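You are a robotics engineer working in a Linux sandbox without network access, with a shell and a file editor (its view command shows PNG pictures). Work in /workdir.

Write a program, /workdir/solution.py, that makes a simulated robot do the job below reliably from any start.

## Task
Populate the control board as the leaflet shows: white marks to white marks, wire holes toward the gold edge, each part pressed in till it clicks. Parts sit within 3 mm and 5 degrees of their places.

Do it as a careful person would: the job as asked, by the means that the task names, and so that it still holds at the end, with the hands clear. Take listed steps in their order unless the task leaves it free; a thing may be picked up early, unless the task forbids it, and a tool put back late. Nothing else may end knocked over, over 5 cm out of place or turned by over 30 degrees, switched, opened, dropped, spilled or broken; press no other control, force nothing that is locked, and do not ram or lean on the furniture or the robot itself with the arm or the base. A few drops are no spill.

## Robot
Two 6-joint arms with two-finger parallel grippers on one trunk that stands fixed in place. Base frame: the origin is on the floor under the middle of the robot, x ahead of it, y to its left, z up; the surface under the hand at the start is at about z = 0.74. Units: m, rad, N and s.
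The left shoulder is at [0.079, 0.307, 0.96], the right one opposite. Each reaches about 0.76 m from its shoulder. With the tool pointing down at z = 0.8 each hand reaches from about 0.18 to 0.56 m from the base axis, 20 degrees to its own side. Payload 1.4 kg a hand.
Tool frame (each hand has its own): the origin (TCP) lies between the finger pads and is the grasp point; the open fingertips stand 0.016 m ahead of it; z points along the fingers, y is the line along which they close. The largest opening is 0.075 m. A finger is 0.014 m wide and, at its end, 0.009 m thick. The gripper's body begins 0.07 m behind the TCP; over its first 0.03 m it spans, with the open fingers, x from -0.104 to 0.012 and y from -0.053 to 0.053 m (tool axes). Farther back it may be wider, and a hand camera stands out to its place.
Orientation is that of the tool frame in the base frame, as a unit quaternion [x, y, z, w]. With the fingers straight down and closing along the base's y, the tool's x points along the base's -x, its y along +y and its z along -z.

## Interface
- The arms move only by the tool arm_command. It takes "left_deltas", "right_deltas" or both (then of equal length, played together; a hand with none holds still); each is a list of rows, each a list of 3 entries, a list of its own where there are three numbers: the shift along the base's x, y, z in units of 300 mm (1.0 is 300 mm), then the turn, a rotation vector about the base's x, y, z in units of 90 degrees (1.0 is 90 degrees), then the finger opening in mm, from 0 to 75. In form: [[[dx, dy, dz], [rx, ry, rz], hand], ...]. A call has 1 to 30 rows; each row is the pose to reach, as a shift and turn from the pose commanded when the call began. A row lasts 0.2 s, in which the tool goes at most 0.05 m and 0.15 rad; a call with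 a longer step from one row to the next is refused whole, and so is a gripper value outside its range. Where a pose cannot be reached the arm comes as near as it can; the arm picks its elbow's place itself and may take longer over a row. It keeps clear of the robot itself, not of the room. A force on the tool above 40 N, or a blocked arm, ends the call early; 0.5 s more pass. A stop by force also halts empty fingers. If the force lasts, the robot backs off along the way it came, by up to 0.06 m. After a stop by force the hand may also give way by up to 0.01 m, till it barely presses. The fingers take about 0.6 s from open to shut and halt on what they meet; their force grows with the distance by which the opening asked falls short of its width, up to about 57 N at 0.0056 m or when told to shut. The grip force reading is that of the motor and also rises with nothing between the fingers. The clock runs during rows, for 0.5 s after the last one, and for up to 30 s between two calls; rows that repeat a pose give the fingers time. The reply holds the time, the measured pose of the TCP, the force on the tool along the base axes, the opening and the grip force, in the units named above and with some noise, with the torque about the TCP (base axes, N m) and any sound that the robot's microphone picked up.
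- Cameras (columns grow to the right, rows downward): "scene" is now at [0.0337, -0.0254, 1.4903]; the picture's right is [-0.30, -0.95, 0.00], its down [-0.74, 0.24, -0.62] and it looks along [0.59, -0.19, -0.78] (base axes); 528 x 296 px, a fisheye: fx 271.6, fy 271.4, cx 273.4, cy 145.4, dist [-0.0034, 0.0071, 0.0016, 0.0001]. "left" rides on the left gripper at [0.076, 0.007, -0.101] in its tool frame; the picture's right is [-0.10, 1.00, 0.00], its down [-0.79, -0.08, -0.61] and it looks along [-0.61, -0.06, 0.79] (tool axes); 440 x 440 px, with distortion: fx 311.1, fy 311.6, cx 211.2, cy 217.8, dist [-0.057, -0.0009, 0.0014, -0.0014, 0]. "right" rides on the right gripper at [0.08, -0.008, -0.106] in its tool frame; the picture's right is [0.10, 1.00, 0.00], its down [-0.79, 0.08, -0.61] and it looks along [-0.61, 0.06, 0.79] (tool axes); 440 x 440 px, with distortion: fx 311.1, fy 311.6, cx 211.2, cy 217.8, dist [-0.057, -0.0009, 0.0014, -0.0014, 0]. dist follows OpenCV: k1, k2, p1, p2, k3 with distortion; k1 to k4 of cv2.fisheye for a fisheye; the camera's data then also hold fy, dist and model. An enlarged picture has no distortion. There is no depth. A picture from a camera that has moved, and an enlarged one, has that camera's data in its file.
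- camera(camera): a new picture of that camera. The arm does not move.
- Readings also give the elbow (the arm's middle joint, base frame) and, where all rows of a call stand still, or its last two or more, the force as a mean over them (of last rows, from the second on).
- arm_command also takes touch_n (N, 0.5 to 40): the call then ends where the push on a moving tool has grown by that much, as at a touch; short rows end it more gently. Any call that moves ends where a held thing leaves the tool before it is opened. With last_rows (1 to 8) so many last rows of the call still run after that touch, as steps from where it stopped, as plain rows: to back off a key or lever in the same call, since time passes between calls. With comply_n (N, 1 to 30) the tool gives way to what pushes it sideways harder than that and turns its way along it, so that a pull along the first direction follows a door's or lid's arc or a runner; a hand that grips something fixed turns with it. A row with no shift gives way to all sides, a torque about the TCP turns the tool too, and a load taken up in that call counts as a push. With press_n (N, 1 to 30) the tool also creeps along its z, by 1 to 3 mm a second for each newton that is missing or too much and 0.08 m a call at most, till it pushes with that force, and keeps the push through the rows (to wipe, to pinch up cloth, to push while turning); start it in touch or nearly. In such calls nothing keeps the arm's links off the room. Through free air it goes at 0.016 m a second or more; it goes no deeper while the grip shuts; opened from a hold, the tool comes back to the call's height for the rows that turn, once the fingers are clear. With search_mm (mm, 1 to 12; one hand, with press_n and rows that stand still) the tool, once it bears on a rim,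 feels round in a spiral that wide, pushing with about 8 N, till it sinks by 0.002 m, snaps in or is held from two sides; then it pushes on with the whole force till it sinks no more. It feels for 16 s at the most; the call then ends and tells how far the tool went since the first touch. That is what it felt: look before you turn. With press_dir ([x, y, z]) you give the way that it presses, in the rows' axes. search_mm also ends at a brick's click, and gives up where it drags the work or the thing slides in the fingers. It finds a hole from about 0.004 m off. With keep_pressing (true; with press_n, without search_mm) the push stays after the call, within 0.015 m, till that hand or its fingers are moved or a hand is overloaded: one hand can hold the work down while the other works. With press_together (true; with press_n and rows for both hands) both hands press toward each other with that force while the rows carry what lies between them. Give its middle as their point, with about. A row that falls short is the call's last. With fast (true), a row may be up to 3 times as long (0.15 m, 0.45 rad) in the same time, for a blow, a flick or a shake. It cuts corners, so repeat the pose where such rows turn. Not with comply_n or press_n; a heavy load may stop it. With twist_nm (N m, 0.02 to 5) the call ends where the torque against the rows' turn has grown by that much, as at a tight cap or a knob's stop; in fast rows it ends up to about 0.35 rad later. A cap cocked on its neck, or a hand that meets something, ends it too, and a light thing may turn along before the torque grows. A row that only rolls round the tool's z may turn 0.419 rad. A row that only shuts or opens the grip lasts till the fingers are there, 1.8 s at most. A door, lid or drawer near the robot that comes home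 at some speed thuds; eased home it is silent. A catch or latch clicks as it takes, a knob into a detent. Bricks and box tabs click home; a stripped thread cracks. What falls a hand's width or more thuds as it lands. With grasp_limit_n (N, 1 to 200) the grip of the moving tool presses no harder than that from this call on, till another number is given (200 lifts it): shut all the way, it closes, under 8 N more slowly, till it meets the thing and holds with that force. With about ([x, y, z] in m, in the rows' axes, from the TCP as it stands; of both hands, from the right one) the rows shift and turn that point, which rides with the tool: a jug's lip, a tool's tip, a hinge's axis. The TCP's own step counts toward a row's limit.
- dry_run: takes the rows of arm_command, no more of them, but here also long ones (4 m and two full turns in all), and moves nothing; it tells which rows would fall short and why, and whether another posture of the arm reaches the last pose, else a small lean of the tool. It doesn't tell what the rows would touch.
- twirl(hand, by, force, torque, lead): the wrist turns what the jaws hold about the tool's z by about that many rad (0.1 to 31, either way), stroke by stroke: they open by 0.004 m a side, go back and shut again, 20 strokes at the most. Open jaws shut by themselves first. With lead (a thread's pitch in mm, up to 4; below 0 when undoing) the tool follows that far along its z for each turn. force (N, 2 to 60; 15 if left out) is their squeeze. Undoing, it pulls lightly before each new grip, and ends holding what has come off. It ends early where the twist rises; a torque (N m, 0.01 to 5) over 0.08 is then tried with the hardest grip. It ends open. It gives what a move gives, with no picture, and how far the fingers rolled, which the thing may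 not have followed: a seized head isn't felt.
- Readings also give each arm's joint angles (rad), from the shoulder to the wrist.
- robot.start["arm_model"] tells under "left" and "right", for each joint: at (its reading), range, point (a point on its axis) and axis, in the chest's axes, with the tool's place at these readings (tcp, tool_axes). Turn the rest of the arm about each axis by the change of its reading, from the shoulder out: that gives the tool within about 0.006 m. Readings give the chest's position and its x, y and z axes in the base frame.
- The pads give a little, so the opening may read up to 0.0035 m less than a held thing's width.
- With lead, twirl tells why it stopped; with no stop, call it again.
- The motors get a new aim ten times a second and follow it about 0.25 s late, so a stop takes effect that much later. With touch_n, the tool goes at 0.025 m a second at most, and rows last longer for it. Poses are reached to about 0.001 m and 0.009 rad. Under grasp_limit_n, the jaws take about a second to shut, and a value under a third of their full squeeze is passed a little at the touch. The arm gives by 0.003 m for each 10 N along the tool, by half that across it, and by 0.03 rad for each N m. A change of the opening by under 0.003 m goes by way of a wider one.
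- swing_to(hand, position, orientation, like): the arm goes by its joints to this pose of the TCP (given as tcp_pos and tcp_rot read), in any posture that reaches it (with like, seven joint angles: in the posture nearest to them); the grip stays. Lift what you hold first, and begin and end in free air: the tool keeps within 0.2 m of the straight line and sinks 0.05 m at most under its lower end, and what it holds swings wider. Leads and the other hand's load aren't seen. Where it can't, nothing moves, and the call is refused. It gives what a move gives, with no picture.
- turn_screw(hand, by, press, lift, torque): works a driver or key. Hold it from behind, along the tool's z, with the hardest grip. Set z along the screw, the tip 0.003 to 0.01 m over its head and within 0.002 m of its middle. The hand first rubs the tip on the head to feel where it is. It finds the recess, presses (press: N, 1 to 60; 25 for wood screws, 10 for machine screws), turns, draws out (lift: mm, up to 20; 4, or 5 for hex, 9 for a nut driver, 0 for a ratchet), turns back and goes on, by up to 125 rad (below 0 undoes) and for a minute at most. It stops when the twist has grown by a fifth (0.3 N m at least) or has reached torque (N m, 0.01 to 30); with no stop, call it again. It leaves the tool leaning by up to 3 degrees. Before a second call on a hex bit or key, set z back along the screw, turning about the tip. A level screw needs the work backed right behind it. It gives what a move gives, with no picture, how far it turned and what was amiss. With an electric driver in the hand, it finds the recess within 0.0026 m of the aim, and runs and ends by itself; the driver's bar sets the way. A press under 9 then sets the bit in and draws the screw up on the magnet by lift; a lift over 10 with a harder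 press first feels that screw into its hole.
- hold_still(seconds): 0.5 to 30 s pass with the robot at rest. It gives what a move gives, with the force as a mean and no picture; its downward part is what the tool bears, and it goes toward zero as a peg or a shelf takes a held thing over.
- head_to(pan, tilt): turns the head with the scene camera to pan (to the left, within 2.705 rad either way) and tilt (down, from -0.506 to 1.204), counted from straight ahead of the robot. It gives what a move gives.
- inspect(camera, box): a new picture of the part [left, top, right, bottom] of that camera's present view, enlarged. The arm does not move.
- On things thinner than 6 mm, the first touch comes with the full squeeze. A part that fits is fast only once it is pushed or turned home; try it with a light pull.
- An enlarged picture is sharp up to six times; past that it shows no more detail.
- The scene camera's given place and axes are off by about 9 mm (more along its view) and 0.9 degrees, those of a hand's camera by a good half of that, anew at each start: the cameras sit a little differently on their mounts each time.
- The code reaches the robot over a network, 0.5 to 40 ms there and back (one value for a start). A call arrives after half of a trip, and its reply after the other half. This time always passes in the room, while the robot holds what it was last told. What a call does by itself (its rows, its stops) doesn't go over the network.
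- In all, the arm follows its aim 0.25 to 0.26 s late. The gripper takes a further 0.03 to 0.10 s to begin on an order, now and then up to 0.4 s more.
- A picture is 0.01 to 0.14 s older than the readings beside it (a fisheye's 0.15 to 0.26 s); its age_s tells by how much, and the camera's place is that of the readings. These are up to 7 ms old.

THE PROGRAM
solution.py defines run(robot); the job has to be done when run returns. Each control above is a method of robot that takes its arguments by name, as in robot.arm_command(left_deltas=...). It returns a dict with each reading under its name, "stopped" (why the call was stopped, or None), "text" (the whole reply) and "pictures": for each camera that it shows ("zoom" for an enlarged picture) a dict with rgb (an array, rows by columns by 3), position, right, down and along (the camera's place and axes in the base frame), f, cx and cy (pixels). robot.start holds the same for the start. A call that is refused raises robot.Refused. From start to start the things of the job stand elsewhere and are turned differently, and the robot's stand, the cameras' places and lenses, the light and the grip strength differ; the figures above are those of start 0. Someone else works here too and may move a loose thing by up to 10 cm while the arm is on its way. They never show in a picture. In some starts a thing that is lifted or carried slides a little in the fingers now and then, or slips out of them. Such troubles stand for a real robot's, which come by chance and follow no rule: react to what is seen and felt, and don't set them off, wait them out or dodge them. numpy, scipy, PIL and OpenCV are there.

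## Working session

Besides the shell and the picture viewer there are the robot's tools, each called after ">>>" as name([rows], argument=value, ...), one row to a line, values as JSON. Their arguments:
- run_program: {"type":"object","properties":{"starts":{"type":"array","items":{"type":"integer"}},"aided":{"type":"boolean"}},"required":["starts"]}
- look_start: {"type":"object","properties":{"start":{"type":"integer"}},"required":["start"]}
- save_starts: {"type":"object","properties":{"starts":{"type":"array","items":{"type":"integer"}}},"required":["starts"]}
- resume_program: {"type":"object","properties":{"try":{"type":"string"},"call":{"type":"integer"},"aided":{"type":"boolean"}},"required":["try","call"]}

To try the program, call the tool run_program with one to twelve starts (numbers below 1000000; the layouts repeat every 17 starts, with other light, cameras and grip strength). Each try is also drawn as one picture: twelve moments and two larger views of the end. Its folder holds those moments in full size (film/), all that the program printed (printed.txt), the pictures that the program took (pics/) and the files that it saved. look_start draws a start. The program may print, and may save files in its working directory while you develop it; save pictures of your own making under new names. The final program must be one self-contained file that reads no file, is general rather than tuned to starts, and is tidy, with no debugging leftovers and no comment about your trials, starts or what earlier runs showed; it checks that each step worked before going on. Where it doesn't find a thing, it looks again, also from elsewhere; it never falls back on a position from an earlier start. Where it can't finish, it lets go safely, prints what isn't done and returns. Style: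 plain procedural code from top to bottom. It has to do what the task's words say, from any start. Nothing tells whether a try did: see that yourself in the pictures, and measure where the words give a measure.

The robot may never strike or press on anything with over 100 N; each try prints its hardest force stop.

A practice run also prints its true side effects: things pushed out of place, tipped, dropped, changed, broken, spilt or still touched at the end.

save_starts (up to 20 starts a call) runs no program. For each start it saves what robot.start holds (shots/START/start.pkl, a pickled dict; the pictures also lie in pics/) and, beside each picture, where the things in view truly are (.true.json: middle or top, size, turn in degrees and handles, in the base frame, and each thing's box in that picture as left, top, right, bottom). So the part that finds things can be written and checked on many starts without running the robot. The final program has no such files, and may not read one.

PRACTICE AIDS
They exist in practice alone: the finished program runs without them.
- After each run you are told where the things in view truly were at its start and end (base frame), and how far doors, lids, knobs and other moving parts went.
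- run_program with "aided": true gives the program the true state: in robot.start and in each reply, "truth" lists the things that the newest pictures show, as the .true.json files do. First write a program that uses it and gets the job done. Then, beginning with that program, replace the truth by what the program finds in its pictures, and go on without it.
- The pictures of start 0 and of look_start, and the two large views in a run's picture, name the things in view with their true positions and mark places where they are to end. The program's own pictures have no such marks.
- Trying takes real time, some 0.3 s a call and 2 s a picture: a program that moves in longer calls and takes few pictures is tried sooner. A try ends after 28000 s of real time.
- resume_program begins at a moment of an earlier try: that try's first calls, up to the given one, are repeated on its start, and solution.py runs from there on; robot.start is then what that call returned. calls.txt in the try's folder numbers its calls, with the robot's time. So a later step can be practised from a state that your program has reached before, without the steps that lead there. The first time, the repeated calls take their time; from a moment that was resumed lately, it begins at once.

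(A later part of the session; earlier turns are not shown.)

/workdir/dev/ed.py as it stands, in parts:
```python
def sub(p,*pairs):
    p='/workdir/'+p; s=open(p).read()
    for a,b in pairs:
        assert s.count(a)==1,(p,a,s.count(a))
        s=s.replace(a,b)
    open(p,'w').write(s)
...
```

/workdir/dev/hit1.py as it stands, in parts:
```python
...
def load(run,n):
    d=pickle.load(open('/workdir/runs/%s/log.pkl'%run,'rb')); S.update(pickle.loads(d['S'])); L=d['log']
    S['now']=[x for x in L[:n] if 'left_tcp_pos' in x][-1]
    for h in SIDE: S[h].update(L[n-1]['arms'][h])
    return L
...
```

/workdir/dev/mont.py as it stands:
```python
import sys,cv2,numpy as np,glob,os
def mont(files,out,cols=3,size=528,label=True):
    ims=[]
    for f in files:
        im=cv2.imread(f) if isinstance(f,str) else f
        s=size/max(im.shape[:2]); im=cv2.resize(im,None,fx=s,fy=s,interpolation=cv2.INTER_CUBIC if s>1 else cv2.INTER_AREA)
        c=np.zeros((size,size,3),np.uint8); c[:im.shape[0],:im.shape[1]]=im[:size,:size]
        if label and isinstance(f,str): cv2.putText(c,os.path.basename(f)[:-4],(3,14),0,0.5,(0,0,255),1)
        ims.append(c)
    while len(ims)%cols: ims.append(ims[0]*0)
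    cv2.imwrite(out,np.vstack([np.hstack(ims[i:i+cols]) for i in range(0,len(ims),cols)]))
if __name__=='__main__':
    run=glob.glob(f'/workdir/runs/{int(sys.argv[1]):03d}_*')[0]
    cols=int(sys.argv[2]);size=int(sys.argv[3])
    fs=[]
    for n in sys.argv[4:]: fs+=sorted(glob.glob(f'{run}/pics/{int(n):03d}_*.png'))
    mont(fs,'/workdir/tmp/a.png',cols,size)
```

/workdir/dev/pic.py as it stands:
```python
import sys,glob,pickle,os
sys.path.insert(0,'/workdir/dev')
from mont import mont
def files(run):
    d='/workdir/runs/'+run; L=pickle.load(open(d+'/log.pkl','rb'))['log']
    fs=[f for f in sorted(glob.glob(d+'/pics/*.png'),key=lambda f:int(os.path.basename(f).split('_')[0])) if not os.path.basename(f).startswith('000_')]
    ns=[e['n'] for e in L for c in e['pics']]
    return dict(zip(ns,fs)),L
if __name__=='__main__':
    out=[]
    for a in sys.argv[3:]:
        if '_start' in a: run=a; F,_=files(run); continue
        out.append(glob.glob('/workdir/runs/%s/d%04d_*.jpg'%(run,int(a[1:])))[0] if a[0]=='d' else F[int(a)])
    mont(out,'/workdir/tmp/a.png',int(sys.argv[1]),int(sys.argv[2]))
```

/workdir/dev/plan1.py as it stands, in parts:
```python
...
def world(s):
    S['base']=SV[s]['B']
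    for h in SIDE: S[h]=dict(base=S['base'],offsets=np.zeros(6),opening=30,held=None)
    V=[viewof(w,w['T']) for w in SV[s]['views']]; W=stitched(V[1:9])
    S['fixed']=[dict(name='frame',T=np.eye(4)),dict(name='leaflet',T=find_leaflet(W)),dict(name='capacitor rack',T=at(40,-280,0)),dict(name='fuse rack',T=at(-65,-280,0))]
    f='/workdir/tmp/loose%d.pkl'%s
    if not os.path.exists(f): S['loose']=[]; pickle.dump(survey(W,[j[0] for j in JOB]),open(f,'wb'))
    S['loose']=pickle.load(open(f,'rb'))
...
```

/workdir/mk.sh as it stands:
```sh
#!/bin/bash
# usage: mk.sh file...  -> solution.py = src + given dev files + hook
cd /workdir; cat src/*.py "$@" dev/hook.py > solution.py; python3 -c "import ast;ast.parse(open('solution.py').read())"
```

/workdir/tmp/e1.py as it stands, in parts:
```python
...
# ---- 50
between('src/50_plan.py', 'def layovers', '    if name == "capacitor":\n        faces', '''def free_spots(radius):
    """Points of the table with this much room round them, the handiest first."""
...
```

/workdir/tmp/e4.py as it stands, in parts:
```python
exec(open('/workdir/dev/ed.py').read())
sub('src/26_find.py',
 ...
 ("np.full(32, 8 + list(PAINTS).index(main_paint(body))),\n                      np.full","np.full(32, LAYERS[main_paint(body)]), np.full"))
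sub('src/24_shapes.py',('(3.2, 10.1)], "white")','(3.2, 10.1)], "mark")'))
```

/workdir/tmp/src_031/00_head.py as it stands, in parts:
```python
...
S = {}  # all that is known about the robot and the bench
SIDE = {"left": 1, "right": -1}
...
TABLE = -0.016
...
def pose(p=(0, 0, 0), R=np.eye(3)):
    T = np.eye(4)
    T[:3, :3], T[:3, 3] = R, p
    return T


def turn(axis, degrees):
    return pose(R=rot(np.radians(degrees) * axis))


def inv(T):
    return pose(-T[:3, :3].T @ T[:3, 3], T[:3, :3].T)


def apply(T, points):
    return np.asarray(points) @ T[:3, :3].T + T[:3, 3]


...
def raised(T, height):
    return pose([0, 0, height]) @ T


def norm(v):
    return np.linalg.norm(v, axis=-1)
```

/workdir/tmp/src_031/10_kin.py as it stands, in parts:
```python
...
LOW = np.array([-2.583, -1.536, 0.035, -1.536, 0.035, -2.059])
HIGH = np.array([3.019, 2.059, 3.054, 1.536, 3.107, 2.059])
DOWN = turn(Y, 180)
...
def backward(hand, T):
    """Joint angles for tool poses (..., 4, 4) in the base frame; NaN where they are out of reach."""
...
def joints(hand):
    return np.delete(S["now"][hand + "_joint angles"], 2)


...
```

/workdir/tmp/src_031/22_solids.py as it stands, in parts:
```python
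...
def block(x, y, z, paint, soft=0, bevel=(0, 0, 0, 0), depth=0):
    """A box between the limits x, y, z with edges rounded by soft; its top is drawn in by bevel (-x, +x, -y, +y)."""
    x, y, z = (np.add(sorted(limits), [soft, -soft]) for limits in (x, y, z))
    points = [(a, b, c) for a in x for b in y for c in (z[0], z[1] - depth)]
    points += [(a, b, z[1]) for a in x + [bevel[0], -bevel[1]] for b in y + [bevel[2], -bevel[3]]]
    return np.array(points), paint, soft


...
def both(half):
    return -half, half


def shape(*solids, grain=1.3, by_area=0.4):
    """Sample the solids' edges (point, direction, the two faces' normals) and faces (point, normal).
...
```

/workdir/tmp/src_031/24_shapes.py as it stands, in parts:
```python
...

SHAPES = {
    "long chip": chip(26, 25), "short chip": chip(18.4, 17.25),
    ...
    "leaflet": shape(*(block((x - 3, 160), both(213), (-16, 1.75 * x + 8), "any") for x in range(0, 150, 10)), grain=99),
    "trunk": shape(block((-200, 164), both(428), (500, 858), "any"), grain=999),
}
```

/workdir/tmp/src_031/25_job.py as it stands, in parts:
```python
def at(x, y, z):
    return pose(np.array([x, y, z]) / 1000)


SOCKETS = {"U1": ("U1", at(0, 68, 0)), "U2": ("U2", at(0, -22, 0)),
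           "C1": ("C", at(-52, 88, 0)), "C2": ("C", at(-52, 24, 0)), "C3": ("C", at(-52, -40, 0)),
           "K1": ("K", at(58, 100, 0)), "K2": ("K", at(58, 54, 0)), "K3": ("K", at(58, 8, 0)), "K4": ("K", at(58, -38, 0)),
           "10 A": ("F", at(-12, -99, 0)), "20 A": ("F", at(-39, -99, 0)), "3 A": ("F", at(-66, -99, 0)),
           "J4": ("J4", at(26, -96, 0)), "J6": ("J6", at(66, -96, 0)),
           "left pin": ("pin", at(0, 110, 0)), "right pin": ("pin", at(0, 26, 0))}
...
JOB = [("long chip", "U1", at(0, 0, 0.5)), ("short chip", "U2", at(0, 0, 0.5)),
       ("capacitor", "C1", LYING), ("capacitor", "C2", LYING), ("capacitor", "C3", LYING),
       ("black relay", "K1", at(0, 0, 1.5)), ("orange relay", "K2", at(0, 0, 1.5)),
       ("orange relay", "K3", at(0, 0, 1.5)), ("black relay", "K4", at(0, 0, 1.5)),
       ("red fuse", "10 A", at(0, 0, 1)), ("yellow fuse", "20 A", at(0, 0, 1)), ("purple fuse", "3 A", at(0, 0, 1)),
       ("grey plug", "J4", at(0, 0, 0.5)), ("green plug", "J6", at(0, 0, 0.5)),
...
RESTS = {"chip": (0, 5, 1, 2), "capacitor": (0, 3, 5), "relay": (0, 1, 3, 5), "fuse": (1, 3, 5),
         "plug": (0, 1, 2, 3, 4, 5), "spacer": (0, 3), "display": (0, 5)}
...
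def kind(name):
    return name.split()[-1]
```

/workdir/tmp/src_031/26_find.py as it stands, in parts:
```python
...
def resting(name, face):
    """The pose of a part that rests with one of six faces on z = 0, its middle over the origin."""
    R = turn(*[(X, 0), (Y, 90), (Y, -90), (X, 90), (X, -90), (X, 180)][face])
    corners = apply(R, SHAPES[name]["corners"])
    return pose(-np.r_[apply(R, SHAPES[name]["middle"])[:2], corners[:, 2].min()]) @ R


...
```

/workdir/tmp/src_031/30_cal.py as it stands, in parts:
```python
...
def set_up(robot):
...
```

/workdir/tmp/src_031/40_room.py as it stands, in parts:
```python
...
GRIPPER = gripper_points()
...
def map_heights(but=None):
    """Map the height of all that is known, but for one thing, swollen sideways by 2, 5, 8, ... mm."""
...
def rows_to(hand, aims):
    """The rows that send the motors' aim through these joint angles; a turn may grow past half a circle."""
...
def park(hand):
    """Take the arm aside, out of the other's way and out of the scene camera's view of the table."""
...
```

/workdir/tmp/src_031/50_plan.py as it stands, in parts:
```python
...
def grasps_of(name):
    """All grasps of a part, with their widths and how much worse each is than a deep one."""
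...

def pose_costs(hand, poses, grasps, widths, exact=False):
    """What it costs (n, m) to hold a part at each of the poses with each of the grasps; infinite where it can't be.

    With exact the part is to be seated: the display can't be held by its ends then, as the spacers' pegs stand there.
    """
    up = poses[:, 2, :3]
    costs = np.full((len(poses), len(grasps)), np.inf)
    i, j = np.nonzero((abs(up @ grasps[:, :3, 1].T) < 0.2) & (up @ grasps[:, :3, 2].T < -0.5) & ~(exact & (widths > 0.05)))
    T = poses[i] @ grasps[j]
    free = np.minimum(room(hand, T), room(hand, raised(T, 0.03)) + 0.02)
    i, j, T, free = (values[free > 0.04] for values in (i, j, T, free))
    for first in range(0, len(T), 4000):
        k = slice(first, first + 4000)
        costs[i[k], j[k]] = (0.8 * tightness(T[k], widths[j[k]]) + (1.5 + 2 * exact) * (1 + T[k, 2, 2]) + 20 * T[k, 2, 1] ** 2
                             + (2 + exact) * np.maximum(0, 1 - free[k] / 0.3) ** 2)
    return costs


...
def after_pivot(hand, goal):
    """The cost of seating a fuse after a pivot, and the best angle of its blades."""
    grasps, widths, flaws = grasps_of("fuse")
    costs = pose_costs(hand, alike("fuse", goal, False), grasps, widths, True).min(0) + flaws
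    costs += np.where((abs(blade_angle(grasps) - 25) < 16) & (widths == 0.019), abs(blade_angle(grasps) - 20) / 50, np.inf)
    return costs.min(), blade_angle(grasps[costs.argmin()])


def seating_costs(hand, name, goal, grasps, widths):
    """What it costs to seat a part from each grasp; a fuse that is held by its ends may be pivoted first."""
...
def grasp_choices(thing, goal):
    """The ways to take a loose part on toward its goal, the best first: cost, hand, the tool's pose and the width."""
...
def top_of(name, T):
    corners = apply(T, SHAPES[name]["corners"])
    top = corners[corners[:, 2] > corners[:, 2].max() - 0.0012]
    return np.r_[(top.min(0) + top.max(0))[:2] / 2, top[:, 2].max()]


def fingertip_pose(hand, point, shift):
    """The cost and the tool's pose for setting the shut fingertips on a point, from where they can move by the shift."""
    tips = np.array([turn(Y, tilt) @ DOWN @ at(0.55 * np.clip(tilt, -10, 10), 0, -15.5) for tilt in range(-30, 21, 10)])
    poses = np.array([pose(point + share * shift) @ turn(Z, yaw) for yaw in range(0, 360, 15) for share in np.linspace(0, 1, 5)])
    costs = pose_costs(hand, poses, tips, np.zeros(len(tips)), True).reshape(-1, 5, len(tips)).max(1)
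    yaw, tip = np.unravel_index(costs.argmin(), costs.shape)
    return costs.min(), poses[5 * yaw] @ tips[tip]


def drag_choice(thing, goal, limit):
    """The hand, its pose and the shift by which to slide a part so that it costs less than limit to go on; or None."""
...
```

View /workdir/runs/032_start40/film.png

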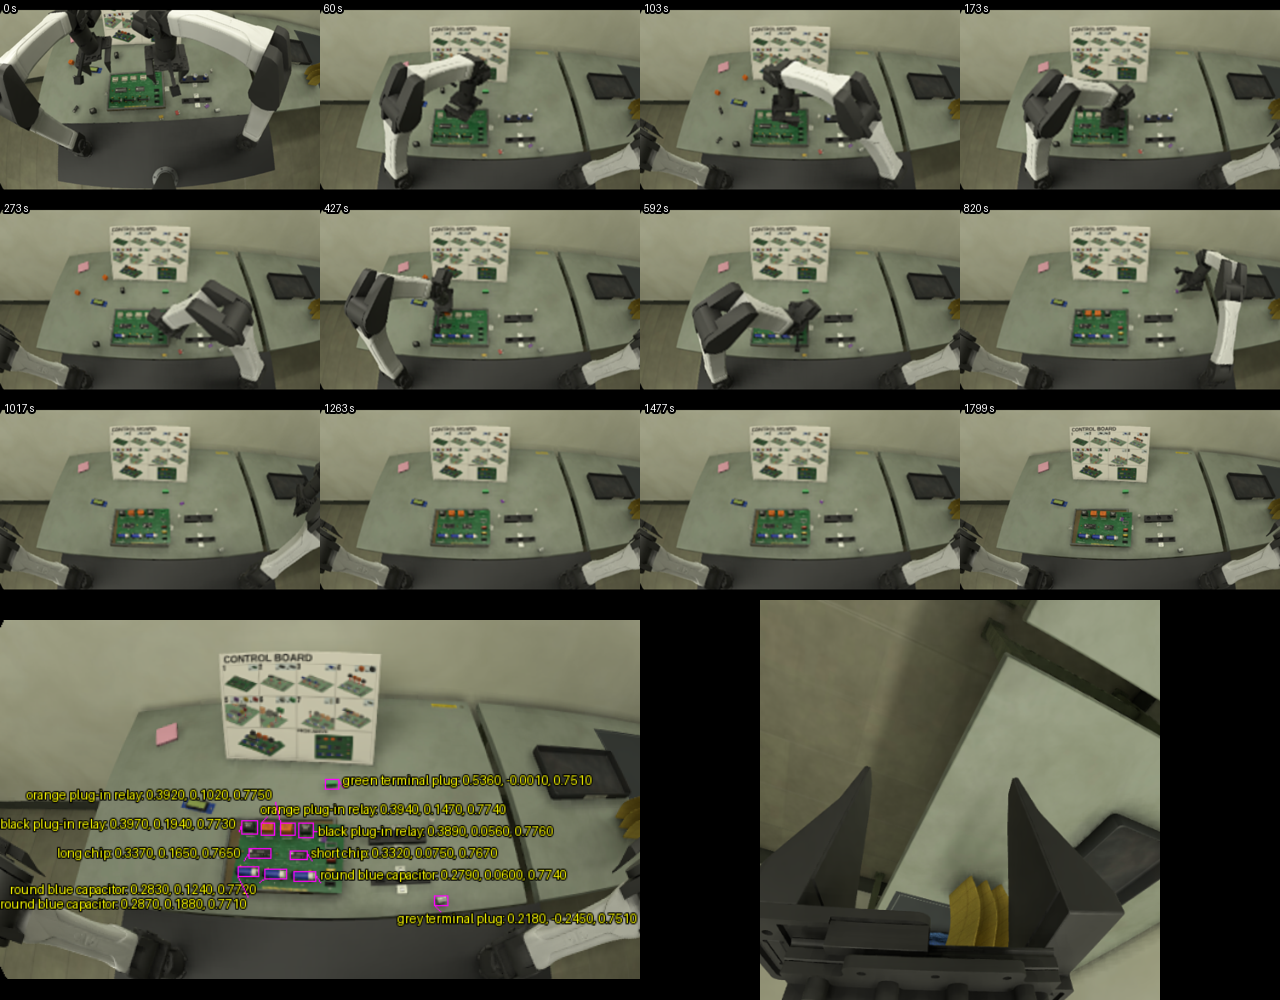

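```bash
cd /workdir && python3 dev/pic.py 4 330 032_start40 d565 584 d599 d614 d620 d648 d653 699 >/dev/null; ls runs/032_start40/pics | sed -n 1,3p; cat dev/x1.py
```

```text
000_left.json
000_left.png
000_right.json

def restore(robot, run, n):
    import pickle
    d = pickle.load(open("/workdir/runs/%s/log.pkl" % run, "rb"))
    S.update(pickle.loads(d["S"])); S["robot"] = robot
    e = d["log"][n - 1]; nxt = d["log"][min(n, len(d["log"]) - 1)]
    S["now"] = robot.start if "left_tcp_pos" in robot.start else [x for x in d["log"][:n] if "left_tcp_pos" in x][-1]
    for h in SIDE: S[h].update(nxt["arms"][h])
    S["clicks"] = 0
    map_heights()
def tr(hand, tag, **k):
    call("camera", camera=hand); t = [t for t in LOG[-1].get("truth", []) if "fuse" in t["name"] and t["centre"][2] > 0.75]
    B = np.r_[np.round((-S["base"][:2, 3] - [0.34, 0.02]) / 0.05) * 0.05 + [0.34, 0.02], 0.756]
    T = tool(hand)
    dbg(tag, **k, gap=S["now"][hand + "_finger_gap"] * 1e3, grip=S["now"][hand + "_finger_force"], felt=np.array(S["now"][hand + "_ft_force"]), tip=apply(T, [-0.0045, 0, 0.0139]) * 1e3, tool=np.degrees(np.arctan2(T[2, 0], -T[2, 2])),
        fuse=[(np.round((np.array(x["centre"]) - B) * 1e3).tolist(), x.get("tilt")) for x in t])
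def run(robot):
    restore(robot, "023_start10", 90)
    hand = "right"; arm = S[hand]; hinge = np.array([-0.0045, 0, 0.0139])
    tr(hand, "start")
    for limit in (10, 5, 1):
        set_fingers(hand, 0, grasp_limit_n=limit); call("hold_still", seconds=1); tr(hand, "limit", limit=limit)
    P = lambda x, z, tilt=45: pose([x / 1000, -0.096, z / 1000]) @ turn(Y, -tilt) @ DOWN @ pose(-hinge)
    settle(hand, P(83, 15.5), 0.0015, 0.001, 4); tr(hand, "ready")
    for force in (0, 2, 4, 6, 8, 10, 12):
        T = P(77, 15.5)
        lead = np.clip((joints_for(hand, T) - joints_for(hand, P(82, 15.5))) / 0.002, -1, 1) * play(joints(hand))
        aim = joints_for(hand, T) + lead + strain(hand, apply(T, hinge) - 0.012 * Z, -force * X)
        command(hand, [*np.linspace(arm["aim"], aim, 4)[1:], aim])
        tr(hand, "push", force=force)
        if apply(tool(hand), hinge)[0] < 0.068: breakTraceback (most recent call last):
  File "/workdir/dev/pic.py", line 13, in <module>
    out.append(glob.glob('/workdir/runs/%s/d%04d_*.jpg'%(run,int(a[1:])))[0] if a[0]=='d' else F[int(a)])
                                                                                               ~^^^^^^^^
KeyError: 584
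```

View /workdir/tmp/a.png

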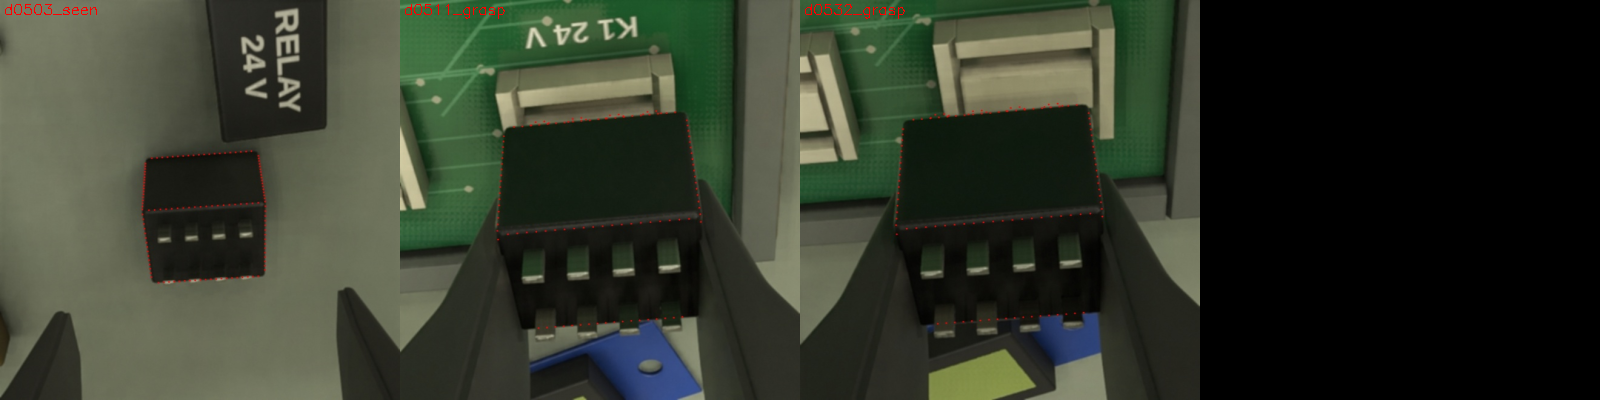

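```bash
cd /workdir && python3 dev/pic.py 4 330 032_start40 d565 585 d599 d614 d620 d648 d653 699 >/dev/null
```

```text
(no output)
```

View /workdir/tmp/a.png

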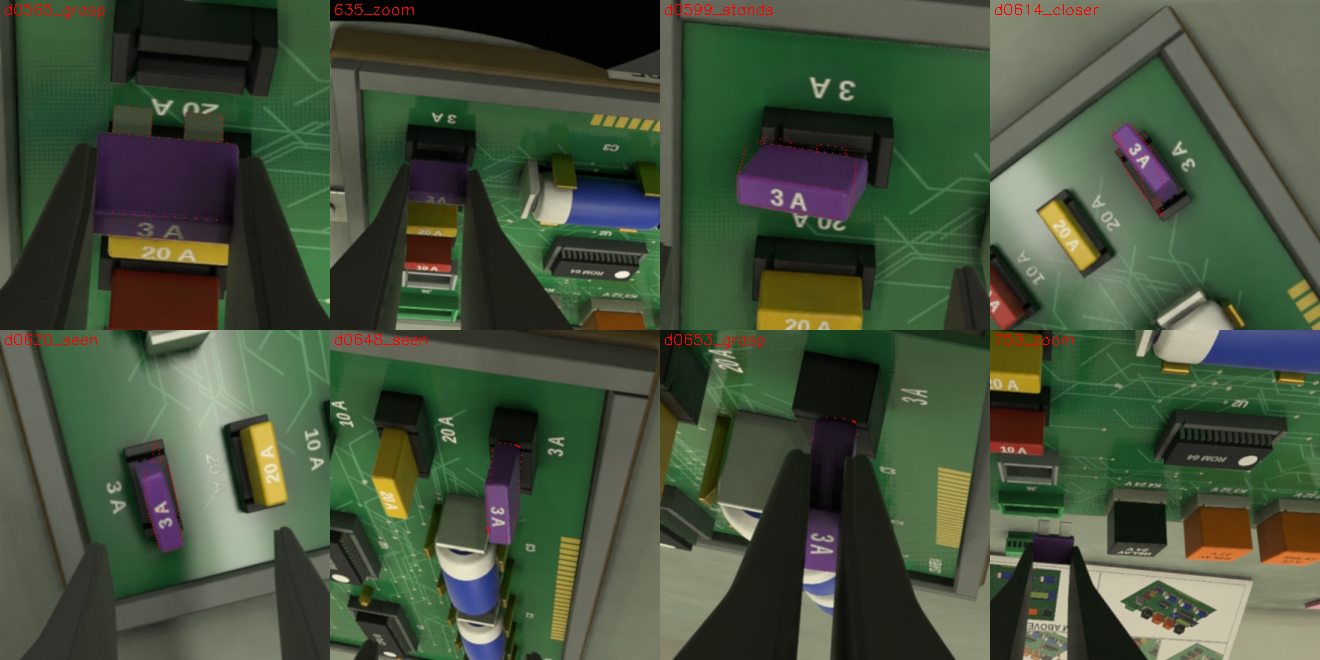

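```bash
cd /workdir && cat > dev/x2.py <<'E'

def run(robot):
    import re
    set_up(robot)
    for hand in SIDE: park(hand)
    out = []
    for hand in SIDE:
      for tilt in (15, 0, -15, -30, -45):
        for yaw in (0, 40, -40, 80):
          for x in (0.20, 0.23, 0.26, 0.29, 0.32, 0.35):
            for y in (0.02, 0.2) if hand == "right" else (0.02,):
                Ts = [pose([x, y * SIDE[hand], z]) @ turn(Z, yaw * SIDE[hand]) @ turn(Y, tilt) @ DOWN for z in np.arange(0.86, 0.749, -0.005)]
                q = backward(hand, np.array(Ts))
                if not np.isfinite(q).all() or (q < LOW).any() or (q > HIGH).any(): continue
                P = apply(Ts[-1], GRIPPER[:, :3])
                if not ((P[:, 0] < 0.21) & (P[:, 2] < 0.9)).any(): continue
                top = backward(hand, raised(Ts[0], 0.05))
                if not np.isfinite(top).all(): top = q[0]
                path = [*np.linspace(joints(hand), top, 7)[1:], *q]
                try: text = robot.dry_run(**rows_to(hand, path))["text"]
                except robot.Refused as e: continue
                out.append((hand, tilt, yaw, x, y, np.array(Ts), text))
    import pickle; pickle.dump(out, open("probe.pkl", "wb")); print(len(out))
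E
./mk.sh dev/x2.py
```

```text
(no output)
```

>>> run_program(starts=[6], aided=true)

```text
start 6: the program ran to its end; ended at 19 s after 196 calls; force stops 0; side effects: none; picture: runs/033_start6/film.png
truly, at the start (base frame, m): long chip middle [0.429, 0.459, 0.745], turned -145.0 degrees; short chip middle [0.261, 0.429, 0.745], turned -34.0 degrees; round blue capacitor middle [0.38, -0.11, 0.767], turned -144.0 degrees; round blue capacitor middle [0.38, -0.16, 0.767], turned -144.0 degrees; round blue capacitor middle [0.38, -0.21, 0.767], turned -144.0 degrees; black plug-in relay middle [0.244, 0.322, 0.755], turned -75.0 degrees; orange plug-in relay middle [0.537, 0.508, 0.755], turned 77.0 degrees; black plug-in relay middle [0.545, 0.228, 0.755], turned 7.0 degrees; red plug-in fuse middle [0.223, -0.067, 0.743], turned -164.0 degrees; yellow plug-in fuse middle [0.205, 0.006, 0.743], turned 100.0 degrees; purple plug-in fuse middle [0.247, -0.202, 0.743], turned -61.0 degrees; green terminal plug middle [0.536, -0.001, 0.751], turned -86.0 degrees; grey terminal plug middle [0.218, -0.245, 0.751], turned -81.0 degrees; white spacer middle [0.392, -0.065, 0.754], turned -77.0 degrees; white spacer middle [0.421, -0.25, 0.754], turned 81.0 degrees; display module middle [0.478, 0.359, 0.745], turned -102.0 degrees
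truly, at the end (base frame, m): long chip middle [0.429, 0.459, 0.745], turned -145.0 degrees; short chip middle [0.261, 0.429, 0.745], turned -34.0 degrees; round blue capacitor middle [0.38, -0.11, 0.767], turned -144.0 degrees; round blue capacitor middle [0.38, -0.16, 0.767], turned -144.0 degrees; round blue capacitor middle [0.38, -0.21, 0.767], turned -144.0 degrees; black plug-in relay middle [0.244, 0.322, 0.755], turned -75.0 degrees; orange plug-in relay middle [0.537, 0.508, 0.755], turned 77.0 degrees; orange plug-in relay middle [0.639, 0.35, 0.755], turned -122.0 degrees; black plug-in relay middle [0.545, 0.228, 0.755], turned 7.0 degrees; red plug-in fuse middle [0.223, -0.067, 0.743], turned -164.0 degrees; yellow plug-in fuse middle [0.205, 0.006, 0.743], turned 100.0 degrees; green terminal plug middle [0.536, -0.001, 0.751], turned -86.0 degrees; grey terminal plug middle [0.218, -0.245, 0.751], turned -81.0 degrees; white spacer middle [0.392, -0.065, 0.754], turned -77.0 degrees; display module middle [0.478, 0.359, 0.745], turned -102.0 degrees
194
```

```bash
cd /workdir && cat > dev/body2.py <<'E'
exec(open('/workdir/dev/at.py').read())
import re
np.set_printoptions(precision=0,suppress=True,linewidth=200)
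O=pickle.load(open('/workdir/runs/033_start6/probe.pkl','rb'))
print([o[6] for o in O if 'body' in o[6]][3][:400])
R=[]
for hand,tilt,yaw,x,y,Ts,text in O:
    rows=[int(r) for r in re.findall(r'(\d+) \(',text)]
    rows=[r-7 for r in rows if r>=7]
    k=min(rows) if rows else None
    T=Ts[k] if k is not None else Ts[-1]
    P=apply(T,GRIPPER[:,:3]); d=np.c_[P[:,0]-0.164,P[:,2]-0.858]
    sd=np.where((d>0).any(1),norm(np.maximum(d,0)),d.max(1)); i=sd.argmin()
    R.append((tilt,yaw,hand[0],x,y,k,sd[i]*1e3,d[i]*1e3,GRIPPER[i,:3]*1e3))
for r in sorted(R,key=lambda r:r[:5]):
    if r[2]=='r' and r[4]<0.1 and r[5]!=0 and (r[5] is not None or r[6]<20): print(r[0],r[1],r[3],r[5],'%.0f'%r[6],r[7],r[8])
E
OMP_NUM_THREADS=1 timeout 300 python3 dev/body2.py
```

```text
left hand would fall short: row 29 (row 29: the arm would meet the robot's body; short by 0.003 m and 0.0 rad; no clear posture reaches the last pose from here; it does with the tool turned by [-0.192, 0.192, 0.0] rad about the base axes)
-45 -40 0.2 22 -86 [-86. -97.] [  99.   10. -115.]
-45 -40 0.23 22 -61 [-61. -78.] [  90.   10. -133.]
-45 -40 0.26 22 -31 [-31. -78.] [  90.   10. -133.]
-45 -40 0.29 None -1 [ -1. -78.] [  90.   10. -133.]
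-45 0 0.2 22 -99 [-100.  -99.] [  90.  -10. -103.]
-45 0 0.23 22 -85 [-85. -97.] [  99.  -10. -115.]
-45 0 0.26 22 -62 [-62. -78.] [  90.  -10. -133.]
-45 0 0.29 22 -32 [-32. -78.] [  90.  -10. -133.]
-45 0 0.32 22 -2 [ -2. -78.] [  90.  -10. -133.]
-45 40 0.26 22 -31 [-31. -78.] [  90.  -10. -133.]
-45 40 0.29 22 -1 [ -1. -78.] [  90.  -10. -133.]
-30 -40 0.2 22 -64 [-70. -64.] [  90.   10. -103.]
-30 -40 0.23 22 -50 [-50. -58.] [  99.   10. -115.]
-30 -40 0.26 22 -21 [-21. -38.] [  90.   10. -133.]
-30 -40 0.29 None 9 [  9. -38.] [  90.   10. -133.]
-30 0 0.2 22 -64 [-93. -64.] [  90.  -10. -103.]
-30 0 0.23 22 -63 [-63. -64.] [  90.  -10. -103.]
-30 0 0.26 22 -47 [-47. -58.] [  99.  -10. -115.]
-30 0 0.29 22 -18 [-18. -38.] [  90.  -10. -133.]
-30 0 0.32 None 12 [ 12. -38.] [  90.  -10. -133.]
-30 40 0.2 22 -64 [-70. -64.] [  90.  -10. -103.]
-30 40 0.23 22 -50 [-50. -58.] [  99.  -10. -115.]
-30 40 0.26 22 -21 [-21. -38.] [  90.  -10. -133.]
-30 40 0.29 22 9 [  9. -38.] [  90.  -10. -133.]
-15 -40 0.2 22 -32 [-45. -32.] [  90.  -10. -103.]
-15 -40 0.23 22 -27 [-27. -32.] [  90.   10. -103.]
-15 -40 0.26 22 -6 [ -6. -23.] [  99.   10. -115.]
-15 0 0.2 22 -32 [-78. -32.] [  90.  -10. -103.]
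-15 0 0.23 22 -32 [-48. -32.] [  90.  -10. -103.]
-15 0 0.26 22 -23 [-29. -23.] [  99.  -10. -115.]
-15 0 0.29 22 1 [  1. -23.] [  99.  -10. -115.]
-15 40 0.2 22 -32 [-57. -32.] [  90.  -10. -103.]
-15 40 0.23 22 -27 [-27. -32.] [  90.  -10. -103.]
-15 40 0.26 22 -6 [ -6. -23.] [  99.  -10. -115.]
0 -40 0.2 22 -5 [-27.  -5.] [  90.  -10. -103.]
0 -40 0.23 None -5 [-9. -5.] [  90.   10. -103.]
0 -40 0.26 None 15 [14.  7.] [  99.   10. -115.]
0 0 0.2 22 -5 [-54.  -5.] [  90.  -10. -103.]
0 0 0.23 22 -5 [-24.  -5.] [  90.  -10. -103.]
0 0 0.26 None 6 [ 6. -5.] [  90.  -10. -103.]
0 40 0.2 22 -5 [-39.  -5.] [  90.  -10. -103.]
0 40 0.23 None -5 [-9. -5.] [  90.  -10. -103.]
0 40 0.26 None 15 [14.  7.] [  99.  -10. -115.]
15 -40 0.2 22 13 [-1. 13.] [  70.   10. -106.]
15 -40 0.23 None 20 [13. 15.] [  90.   10. -103.]
15 0 0.2 None 13 [-4. 13.] [  70.  -10. -106.]
15 0 0.23 None 16 [ 6. 15.] [  90.  -10. -103.]
15 40 0.2 22 13 [-1. 13.] [  70.  -10. -106.]
15 40 0.23 None 20 [13. 15.] [  90.  -10. -103.]
```

```bash
cd /workdir && cat > dev/x2.py <<'E'

def run(robot):
    set_up(robot)
    for hand in SIDE: park(hand)
    out = []
    for hand in SIDE:
      for tilt in (10, 0, -10, -20, -30, -45):
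        for yaw in (0, 50, -50, 90) if hand == "right" else (0,):
          for z in (0.76, 0.79):
            def ok(x):
                T = pose([x, (0.02 + 0.1 * (yaw == -50)) * SIDE[hand], z]) @ turn(Z, yaw * SIDE[hand]) @ turn(Y, tilt) @ DOWN
                q = backward(hand, T); top = backward(hand, raised(T, 0.12))
                if not np.isfinite([q, top]).all() or (q < LOW).any() or (q > HIGH).any(): return None, T
                return "13 (" not in robot.dry_run(**rows_to(hand, [*np.linspace(joints(hand), top, 13)[1:], q]))["text"], T
            lo, hi = 0.14, 0.37
            for _ in range(7):
                r, T = ok((lo + hi) / 2)
                if r is None: break
                lo, hi = (lo, (lo + hi) / 2) if r else ((lo + hi) / 2, hi)
            else: out.append((hand, tilt, yaw, z, T))
    import pickle; pickle.dump(out, open("probe.pkl", "wb")); print(len(out))
E
./mk.sh dev/x2.py
```

```text
(no output)
```

>>> resume_program(try="033_start6", call=2, aided=true)

```text
start 6: the program ran to its end; ended at 9 s after 0 calls; force stops 0; side effects: none; picture: runs/034_start6/film.png
truly, at the start (base frame, m): long chip middle [0.429, 0.459, 0.745], turned -145.0 degrees; short chip middle [0.261, 0.429, 0.745], turned -34.0 degrees; round blue capacitor middle [0.38, -0.11, 0.767], turned -144.0 degrees; round blue capacitor middle [0.38, -0.16, 0.767], turned -144.0 degrees; round blue capacitor middle [0.38, -0.21, 0.767], turned -144.0 degrees; black plug-in relay middle [0.244, 0.322, 0.755], turned -75.0 degrees; orange plug-in relay middle [0.537, 0.508, 0.755], turned 77.0 degrees; black plug-in relay middle [0.545, 0.228, 0.755], turned 7.0 degrees; red plug-in fuse middle [0.223, -0.067, 0.743], turned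 -164.0 degrees; yellow plug-in fuse middle [0.205, 0.006, 0.743], turned 100.0 degrees; purple plug-in fuse middle [0.247, -0.202, 0.743], turned -61.0 degrees; green terminal plug middle [0.536, -0.001, 0.751], turned -86.0 degrees; grey terminal plug middle [0.218, -0.245, 0.751], turned -81.0 degrees; white spacer middle [0.392, -0.065, 0.754], turned -77.0 degrees; white spacer middle [0.421, -0.25, 0.754], turned 81.0 degrees; display module middle [0.478, 0.359, 0.745], turned -102.0 degrees
truly, at the end (base frame, m): long chip middle [0.429, 0.459, 0.745], turned -145.0 degrees; short chip middle [0.261, 0.429, 0.745], turned -34.0 degrees; round blue capacitor middle [0.38, -0.11, 0.767], turned -144.0 degrees; round blue capacitor middle [0.38, -0.16, 0.767], turned -144.0 degrees; round blue capacitor middle [0.38, -0.21, 0.767], turned -144.0 degrees; black plug-in relay middle [0.244, 0.322, 0.755], turned -75.0 degrees; orange plug-in relay middle [0.537, 0.508, 0.755], turned 77.0 degrees; orange plug-in relay middle [0.639, 0.35, 0.755], turned -122.0 degrees; black plug-in relay middle [0.545, 0.228, 0.755], turned 7.0 degrees; red plug-in fuse middle [0.223, -0.067, 0.743], turned -164.0 degrees; yellow plug-in fuse middle [0.205, 0.006, 0.743], turned 100.0 degrees; green terminal plug middle [0.536, -0.001, 0.751], turned -86.0 degrees; grey terminal plug middle [0.218, -0.245, 0.751], turned -81.0 degrees; white spacer middle [0.392, -0.065, 0.754], turned -77.0 degrees; display module middle [0.478, 0.359, 0.745], turned -102.0 degrees
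 1962, in run
    set_up(robot)
    ~~~~~~^^^^^^^
  File "solution.py", line 930, in set_up
    mount = inv(read_pose(hand)) @ given_pose(start["pictures"][hand])
                                              ~~~~~~~~~~~~~~~~~^^^^^^
KeyError: 'left'
```

>>> run_program(starts=[6], aided=true)

```text
start 6: the program ran to its end; ended at 21 s after 324 calls; force stops 0; side effects: none; picture: runs/035_start6/film.png
truly, at the start (base frame, m): long chip middle [0.429, 0.459, 0.745], turned -145.0 degrees; short chip middle [0.261, 0.429, 0.745], turned -34.0 degrees; round blue capacitor middle [0.38, -0.11, 0.767], turned -144.0 degrees; round blue capacitor middle [0.38, -0.16, 0.767], turned -144.0 degrees; round blue capacitor middle [0.38, -0.21, 0.767], turned -144.0 degrees; black plug-in relay middle [0.244, 0.322, 0.755], turned -75.0 degrees; orange plug-in relay middle [0.537, 0.508, 0.755], turned 77.0 degrees; black plug-in relay middle [0.545, 0.228, 0.755], turned 7.0 degrees; red plug-in fuse middle [0.223, -0.067, 0.743], turned -164.0 degrees; yellow plug-in fuse middle [0.205, 0.006, 0.743], turned 100.0 degrees; purple plug-in fuse middle [0.247, -0.202, 0.743], turned -61.0 degrees; green terminal plug middle [0.536, -0.001, 0.751], turned -86.0 degrees; grey terminal plug middle [0.218, -0.245, 0.751], turned -81.0 degrees; white spacer middle [0.392, -0.065, 0.754], turned -77.0 degrees; white spacer middle [0.421, -0.25, 0.754], turned 81.0 degrees; display module middle [0.478, 0.359, 0.745], turned -102.0 degrees
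truly, at the end (base frame, m): long chip middle [0.429, 0.459, 0.745], turned -145.0 degrees; short chip middle [0.261, 0.429, 0.745], turned -34.0 degrees; round blue capacitor middle [0.38, -0.11, 0.767], turned -144.0 degrees; round blue capacitor middle [0.38, -0.16, 0.767], turned -144.0 degrees; round blue capacitor middle [0.38, -0.21, 0.767], turned -144.0 degrees; black plug-in relay middle [0.244, 0.322, 0.755], turned -75.0 degrees; orange plug-in relay middle [0.537, 0.508, 0.755], turned 77.0 degrees; orange plug-in relay middle [0.639, 0.35, 0.755], turned -122.0 degrees; black plug-in relay middle [0.545, 0.228, 0.755], turned 7.0 degrees; red plug-in fuse middle [0.223, -0.067, 0.743], turned -164.0 degrees; yellow plug-in fuse middle [0.205, 0.006, 0.743], turned 100.0 degrees; green terminal plug middle [0.536, -0.001, 0.751], turned -86.0 degrees; grey terminal plug middle [0.218, -0.245, 0.751], turned -81.0 degrees; white spacer middle [0.392, -0.065, 0.754], turned -77.0 degrees; display module middle [0.478, 0.359, 0.745], turned -102.0 degrees
46
```

```bash
cd /workdir && cat > dev/body2.py <<'E'
exec(open('/workdir/dev/at.py').read())
np.set_printoptions(precision=0,suppress=True,linewidth=200)
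O=pickle.load(open('/workdir/runs/035_start6/probe.pkl','rb'))
for hand,tilt,yaw,z,T in O:
    P=apply(T,GRIPPER[:,:3]); d=np.c_[P[:,0]-0.164,P[:,2]-0.858]
    sd=np.where((d>0).any(1),norm(np.maximum(d,0)),d.max(1)); i=sd.argmin()
    if T[0,3]>0.145: print(hand[0],tilt,yaw,z,'x=%.0f'%(T[0,3]*1e3),'%.0f'%(sd[i]*1e3),d[i]*1e3,GRIPPER[i,:3]*1e3,end=' | ' if z<0.77 else '\n')
E
OMP_NUM_THREADS=1 timeout 300 python3 dev/body2.py
```

```text
l 10 0 0.76 x=174 1 [   1. -112.] [ 7.  2. 16.] | l 10 0 0.79 x=174 1 [  1. -82.] [ 7.  2. 16.]
l 0 0 0.76 x=178 5 [-76.   5.] [  90.  -10. -103.] | l 0 0 0.79 x=174 4 [  4. -56.] [  7.   2. -12.]
l -10 0 0.76 x=275 -2 [-7. -2.] [  99.  -10. -115.] | l -10 0 0.79 x=185 4 [4. 0.] [  5. -46. -70.]
l -20 0 0.76 x=304 7 [  7. -24.] [  99.  -10. -115.] | l -20 0 0.79 x=196 -2 [-88.  -2.] [  90.  -10. -103.]
l -30 0 0.76 x=314 6 [  6. -28.] [  90.  -10. -133.] | l -30 0 0.79 x=314 6 [6. 2.] [  90.  -10. -133.]
l -45 0 0.76 x=325 3 [  3. -68.] [  90.  -10. -133.] | l -45 0 0.79 x=325 3 [  3. -38.] [  90.  -10. -133.]
r 10 0 0.76 x=174 1 [   1. -112.] [ 7.  2. 16.] | r 10 0 0.79 x=174 1 [  1. -82.] [ 7.  2. 16.]
r 10 50 0.76 x=214 19 [-3. 19.] [  90.  -10. -103.] | r 10 50 0.79 x=214 19 [19.  2.] [  5. -46. -70.]
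r 10 -50 0.76 x=214 19 [-3. 19.] [  90.   10. -103.] | r 10 -50 0.79 x=214 19 [19.  2.] [  5.  46. -70.]
r 0 0 0.76 x=178 5 [-76.   5.] [  90.  -10. -103.] | r 0 0 0.79 x=174 4 [  4. -56.] [  7.   2. -12.]
r 0 50 0.76 x=217 5 [-12.   5.] [  90.  -10. -103.] | r 0 50 0.79 x=217 15 [15.  2.] [  5. -46. -70.]
r 0 -50 0.76 x=217 5 [-12.   5.] [  90.   10. -103.] | r 0 -50 0.79 x=217 15 [15.  2.] [  5.  46. -70.]
r -10 0 0.76 x=275 -2 [-7. -2.] [  99.  -10. -115.] | r -10 0 0.79 x=185 4 [4. 0.] [  5. -46. -70.]
r -10 50 0.76 x=250 2 [ 2. -2.] [  99.  -10. -115.] | r -10 50 0.79 x=224 14 [14.  0.] [  5. -46. -70.]
r -10 -50 0.76 x=235 -5 [ -5. -12.] [  90.   10. -103.] | r -10 -50 0.79 x=224 14 [14.  0.] [  5.  46. -70.]
r -20 0 0.76 x=304 7 [  7. -24.] [  99.  -10. -115.] | r -20 0 0.79 x=196 -2 [-88.  -2.] [  90.  -10. -103.]
r -20 50 0.76 x=268 11 [ 11. -24.] [  99.  -10. -115.] | r -20 50 0.79 x=232 -2 [-17.  -2.] [  90.  -10. -103.]
r -20 -50 0.76 x=253 -4 [ -4. -24.] [  99.   10. -115.] | r -20 -50 0.79 x=232 -2 [-17.  -2.] [  90.   10. -103.]
r -30 0 0.76 x=314 6 [  6. -28.] [  90.  -10. -133.] | r -30 0 0.79 x=314 6 [6. 2.] [  90.  -10. -133.]
r -30 50 0.76 x=275 10 [ 10. -28.] [  90.  -10. -133.] | r -30 50 0.79 x=275 10 [10.  2.] [  90.  -10. -133.]
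r -30 -50 0.76 x=260 -4 [ -4. -28.] [  90.   10. -133.] | r -30 -50 0.79 x=260 -3 [ -3. -18.] [  99.   10. -115.]
r -45 0 0.76 x=321 -0 [ -0. -68.] [  90.  -10. -133.] | r -45 0 0.79 x=325 3 [  3. -38.] [  90.  -10. -133.]
r -45 -50 0.76 x=268 -5 [ -5. -68.] [  90.   10. -133.] | r -45 -50 0.79 x=268 -5 [ -5. -38.] [  90.   10. -133.]
```

```bash
cd /workdir && python3 - <<'E'
exec(open('dev/ed.py').read())
sub('src/50_plan.py',
 ('''def pose_costs(hand''','''def off_trunk(T):
    """How far the gripper at the poses T stays in front of the robot's trunk or over it."""
    T = (inv(S["base"]) @ T)[:, :3:2]
    return (GRIPPER[GRIPPER[:, 4] > 1, :3] @ T[..., :3].transpose(0, 2, 1) + T[:, None, :, 3] - TRUNK / 1000).max(2).min(1)


def pose_costs(hand'''),
 ('''    With exact the part is to be seated: the display can't be held by its ends then, as the spacers' pegs stand there.
''','''    With exact the part is to be pressed in. The motors' aim then runs ahead of the tool and needs more room from
    the trunk, and the display can't be held by its ends, as the spacers' pegs stand there.
'''),
 ('''    i, j = np.nonzero((abs(up @ grasps[:, :3, 1].T) < 0.2) & (up''','''    level = (abs(up @ grasps[:, :3, 1].T) < 0.2) | (widths == 0)
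    i, j = np.nonzero(level & (up'''),
 ('''    i, j, T, free = (values[free > 0.04] for values in (i, j, T, free))
''','''    fits = (free > 0.04) & (off_trunk(T) > 0.024 if exact else True)
    i, j, T, free = (values[fits] for values in (i, j, T, free))
'''),
 ('''for tilt in range(-30, 21, 10)])
''','''for tilt in range(-50, 21, 10)]
                    + [turn(X, tilt) @ DOWN @ at(0, 2.4 * np.sign(tilt), -15.5) for tilt in (-55, -45, 45, 55)])
'''))
sub('src/24_shapes.py',('''    "trunk": shape(block((-200, 164), both(428), (500, 858), "any"), grain=999),''','''    "trunk": shape(block((-200, TRUNK[0]), both(428), (500, TRUNK[1]), "any"), grain=999),'''),
 ('SHAPES = {','TRUNK = np.array([164, 858])  # x and z of the upper front edge of the robot\'s trunk, in its base frame\nSHAPES = {'))
E
./mk.sh; cat > dev/plan8.py <<'E'
exec(open('/workdir/dev/plan1.py').read().split("if __name__=='__main__'")[0])
np.set_printoptions(precision=2,suppress=True,linewidth=200)
T=turn(X,50)@DOWN@at(0,2.4,-15.5); print('lowest outer tip', apply(T,np.array([[0,2.4,15.5],[0,-2.4,15.5]])/1e3)*1e3)
for s in (6,11):
    world(s); print(s,S['base'][:3,3])
    for name,sock,seat in JOB:
        goal=SOCKETS[sock][1]@seat; S['loose']=[]; map_heights(); g,w,f=grasps_of(name)
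        print(sock,[round(float((seating_costs(h,name,goal,g,w)+f).min()),1) for h in SIDE],[np.round(after_pivot(h,goal),1).tolist() for h in SIDE] if 'fuse' in name else '', [round(float(fingertip_pose(h,top_of(name,goal),0*Z)[0]),1) for h in SIDE],end='; ')
        S['fixed'].append(dict(name=name,T=goal))
    print()
world(8); goal=SOCKETS['U1'][1]@JOB[0][2]
for name in ('long chip','red fuse','black relay'):
  for x in (0.68,0.70,0.72,0.74):
    th=dict(name=name,T=pose(S['base'][:3,3]*[1,1,0]+[x,0.05,TABLE])@turn(Z,83)@resting(name,RESTS[kind(name)][0]),fallen=False)
    S['loose']=[th]; S['fixed']=[t for t in S['fixed'] if t['name']!='leaflet']
    gl=[SOCKETS[s][1]@p for n,s,p in JOB if n==name][0]
    r=grasp_choices(th,gl); print(name,x,r and round(r[0][0],1),end=' ')
    if not r:
        c=drag_choice(th,gl,99); print('   ',c and c[1][2,:3])
    else: print()
E
OMP_NUM_THREADS=1 timeout 550 python3 dev/plan8.py
```

```text
lowest outer tip [[0.   3.09 3.68]
 [0.   0.   0.  ]]
6 [-0.34 -0.12 -0.76]
U1 [0.4, 0.8]  [0.0, 0.5]; U2 [0.4, 0.4]  [0.0, 0.0]; C1 [1.7, 1.0]  [0.0, 0.5]; C2 [1.6, 1.0]  [0.0, 0.0]; C3 [1.3, 1.0]  [0.0, 0.0]; K1 [0.0, 0.9]  [0.0, 0.8]; K2 [0.0, 0.6]  [0.0, 0.5]; K3 [0.0, 0.3]  [0.0, 0.4]; K4 [0.0, 0.1]  [0.0, 0.1]; 10 A [0.0, 0.0] [[0.2, 20.0], [0.2, 20.0]] [0.0, 0.0]; 20 A [0.0, 0.0] [[0.3, 10.0], [0.3, 10.0]] [0.0, 0.0]; 3 A [0.0, 0.0] [[inf, 55.0], [inf, 55.0]] [0.0, 0.0]; J4 [0.4, 0.4]  [0.0, 0.0]; J6 [0.4, 0.4]  [0.0, 0.0]; left pin [0.0, 0.6]  [0.0, 0.8]; right pin [0.0, 0.2]  [0.0, 0.2]; right pin [0.0, 0.5]  [0.0, 0.5]; 
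11 [-0.34 -0.02 -0.76]
U1 [0.4, 0.4]  [0.0, 0.0]; U2 [0.4, 0.4]  [0.0, 0.0]; C1 [1.4, 1.0]  [0.0, 0.0]; C2 [1.1, 1.0]  [0.0, 0.0]; C3 [1.0, 1.0]  [0.0, 0.0]; K1 [0.0, 0.3]  [0.0, 0.3]; K2 [0.0, 0.1]  [0.0, 0.1]; K3 [0.0, 0.0]  [0.0, 0.0]; K4 [0.0, 0.0]  [0.0, 0.0]; 10 A [0.0, 0.0] [[0.2, 20.0], [0.2, 20.0]] [0.0, 0.0]; 20 A [0.0, 0.0] [[0.3, 10.0], [0.3, 10.0]] [0.0, 0.0]; 3 A [0.0, 0.0] [[inf, 55.0], [inf, 55.0]] [0.0, 0.0]; J4 [0.4, 0.4]  [0.0, 0.0]; J6 [0.5, 0.4]  [0.1, 0.0]; left pin [0.0, 0.1]  [0.0, 0.1]; right pin [0.0, 0.0]  [0.0, 0.0]; right pin [0.0, 0.1]  [0.0, 0.0]; 
long chip 0.68 2.8 
long chip 0.7 [] drag left {'after': np.float64(2.129627717003083), 'cost': np.float64(11.060617893394879), 'shift': array([-67.66,  24.63,   0.  ])}
    [-0.   -0.71 -0.71]
long chip 0.72 [] drag left {'after': np.float64(2.3690573153207217), 'cost': np.float64(11.699402816640589), 'shift': array([-67.66,  24.63,   0.  ])}
    [-0.   -0.71 -0.71]
long chip 0.74 [] drag left {'after': np.float64(2.6587945532724535), 'cost': np.float64(15.316352680203954), 'shift': array([-67.66,  24.63,   0.  ])}
    [-0.   -0.82 -0.57]
red fuse 0.68 10.0 
red fuse 0.7 [] drag left {'after': np.float64(6.323387829499439), 'cost': np.float64(14.241297402825047), 'shift': array([-56.38,  20.52,   0.  ])}
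    [-0.    0.71 -0.71]
red fuse 0.72 [] drag left {'after': np.float64(6.523807563287377), 'cost': np.float64(14.8551942454818), 'shift': array([-67.66,  24.63,   0.  ])}
    [-0.   -0.71 -0.71]
red fuse 0.74 []     None
black relay 0.68 1.9 
black relay 0.7 3.2 
black relay 0.72 [] drag left {'after': np.float64(1.9009039609670868), 'cost': np.float64(11.652895869179414), 'shift': array([-67.66,  24.63,   0.  ])}
    [-0.   -0.71 -0.71]
black relay 0.74 [] drag left {'after': np.float64(2.19545817949792), 'cost': np.float64(15.126919514193684), 'shift': array([-67.66,  24.63,   0.  ])}
    [-0.    0.82 -0.57]
```

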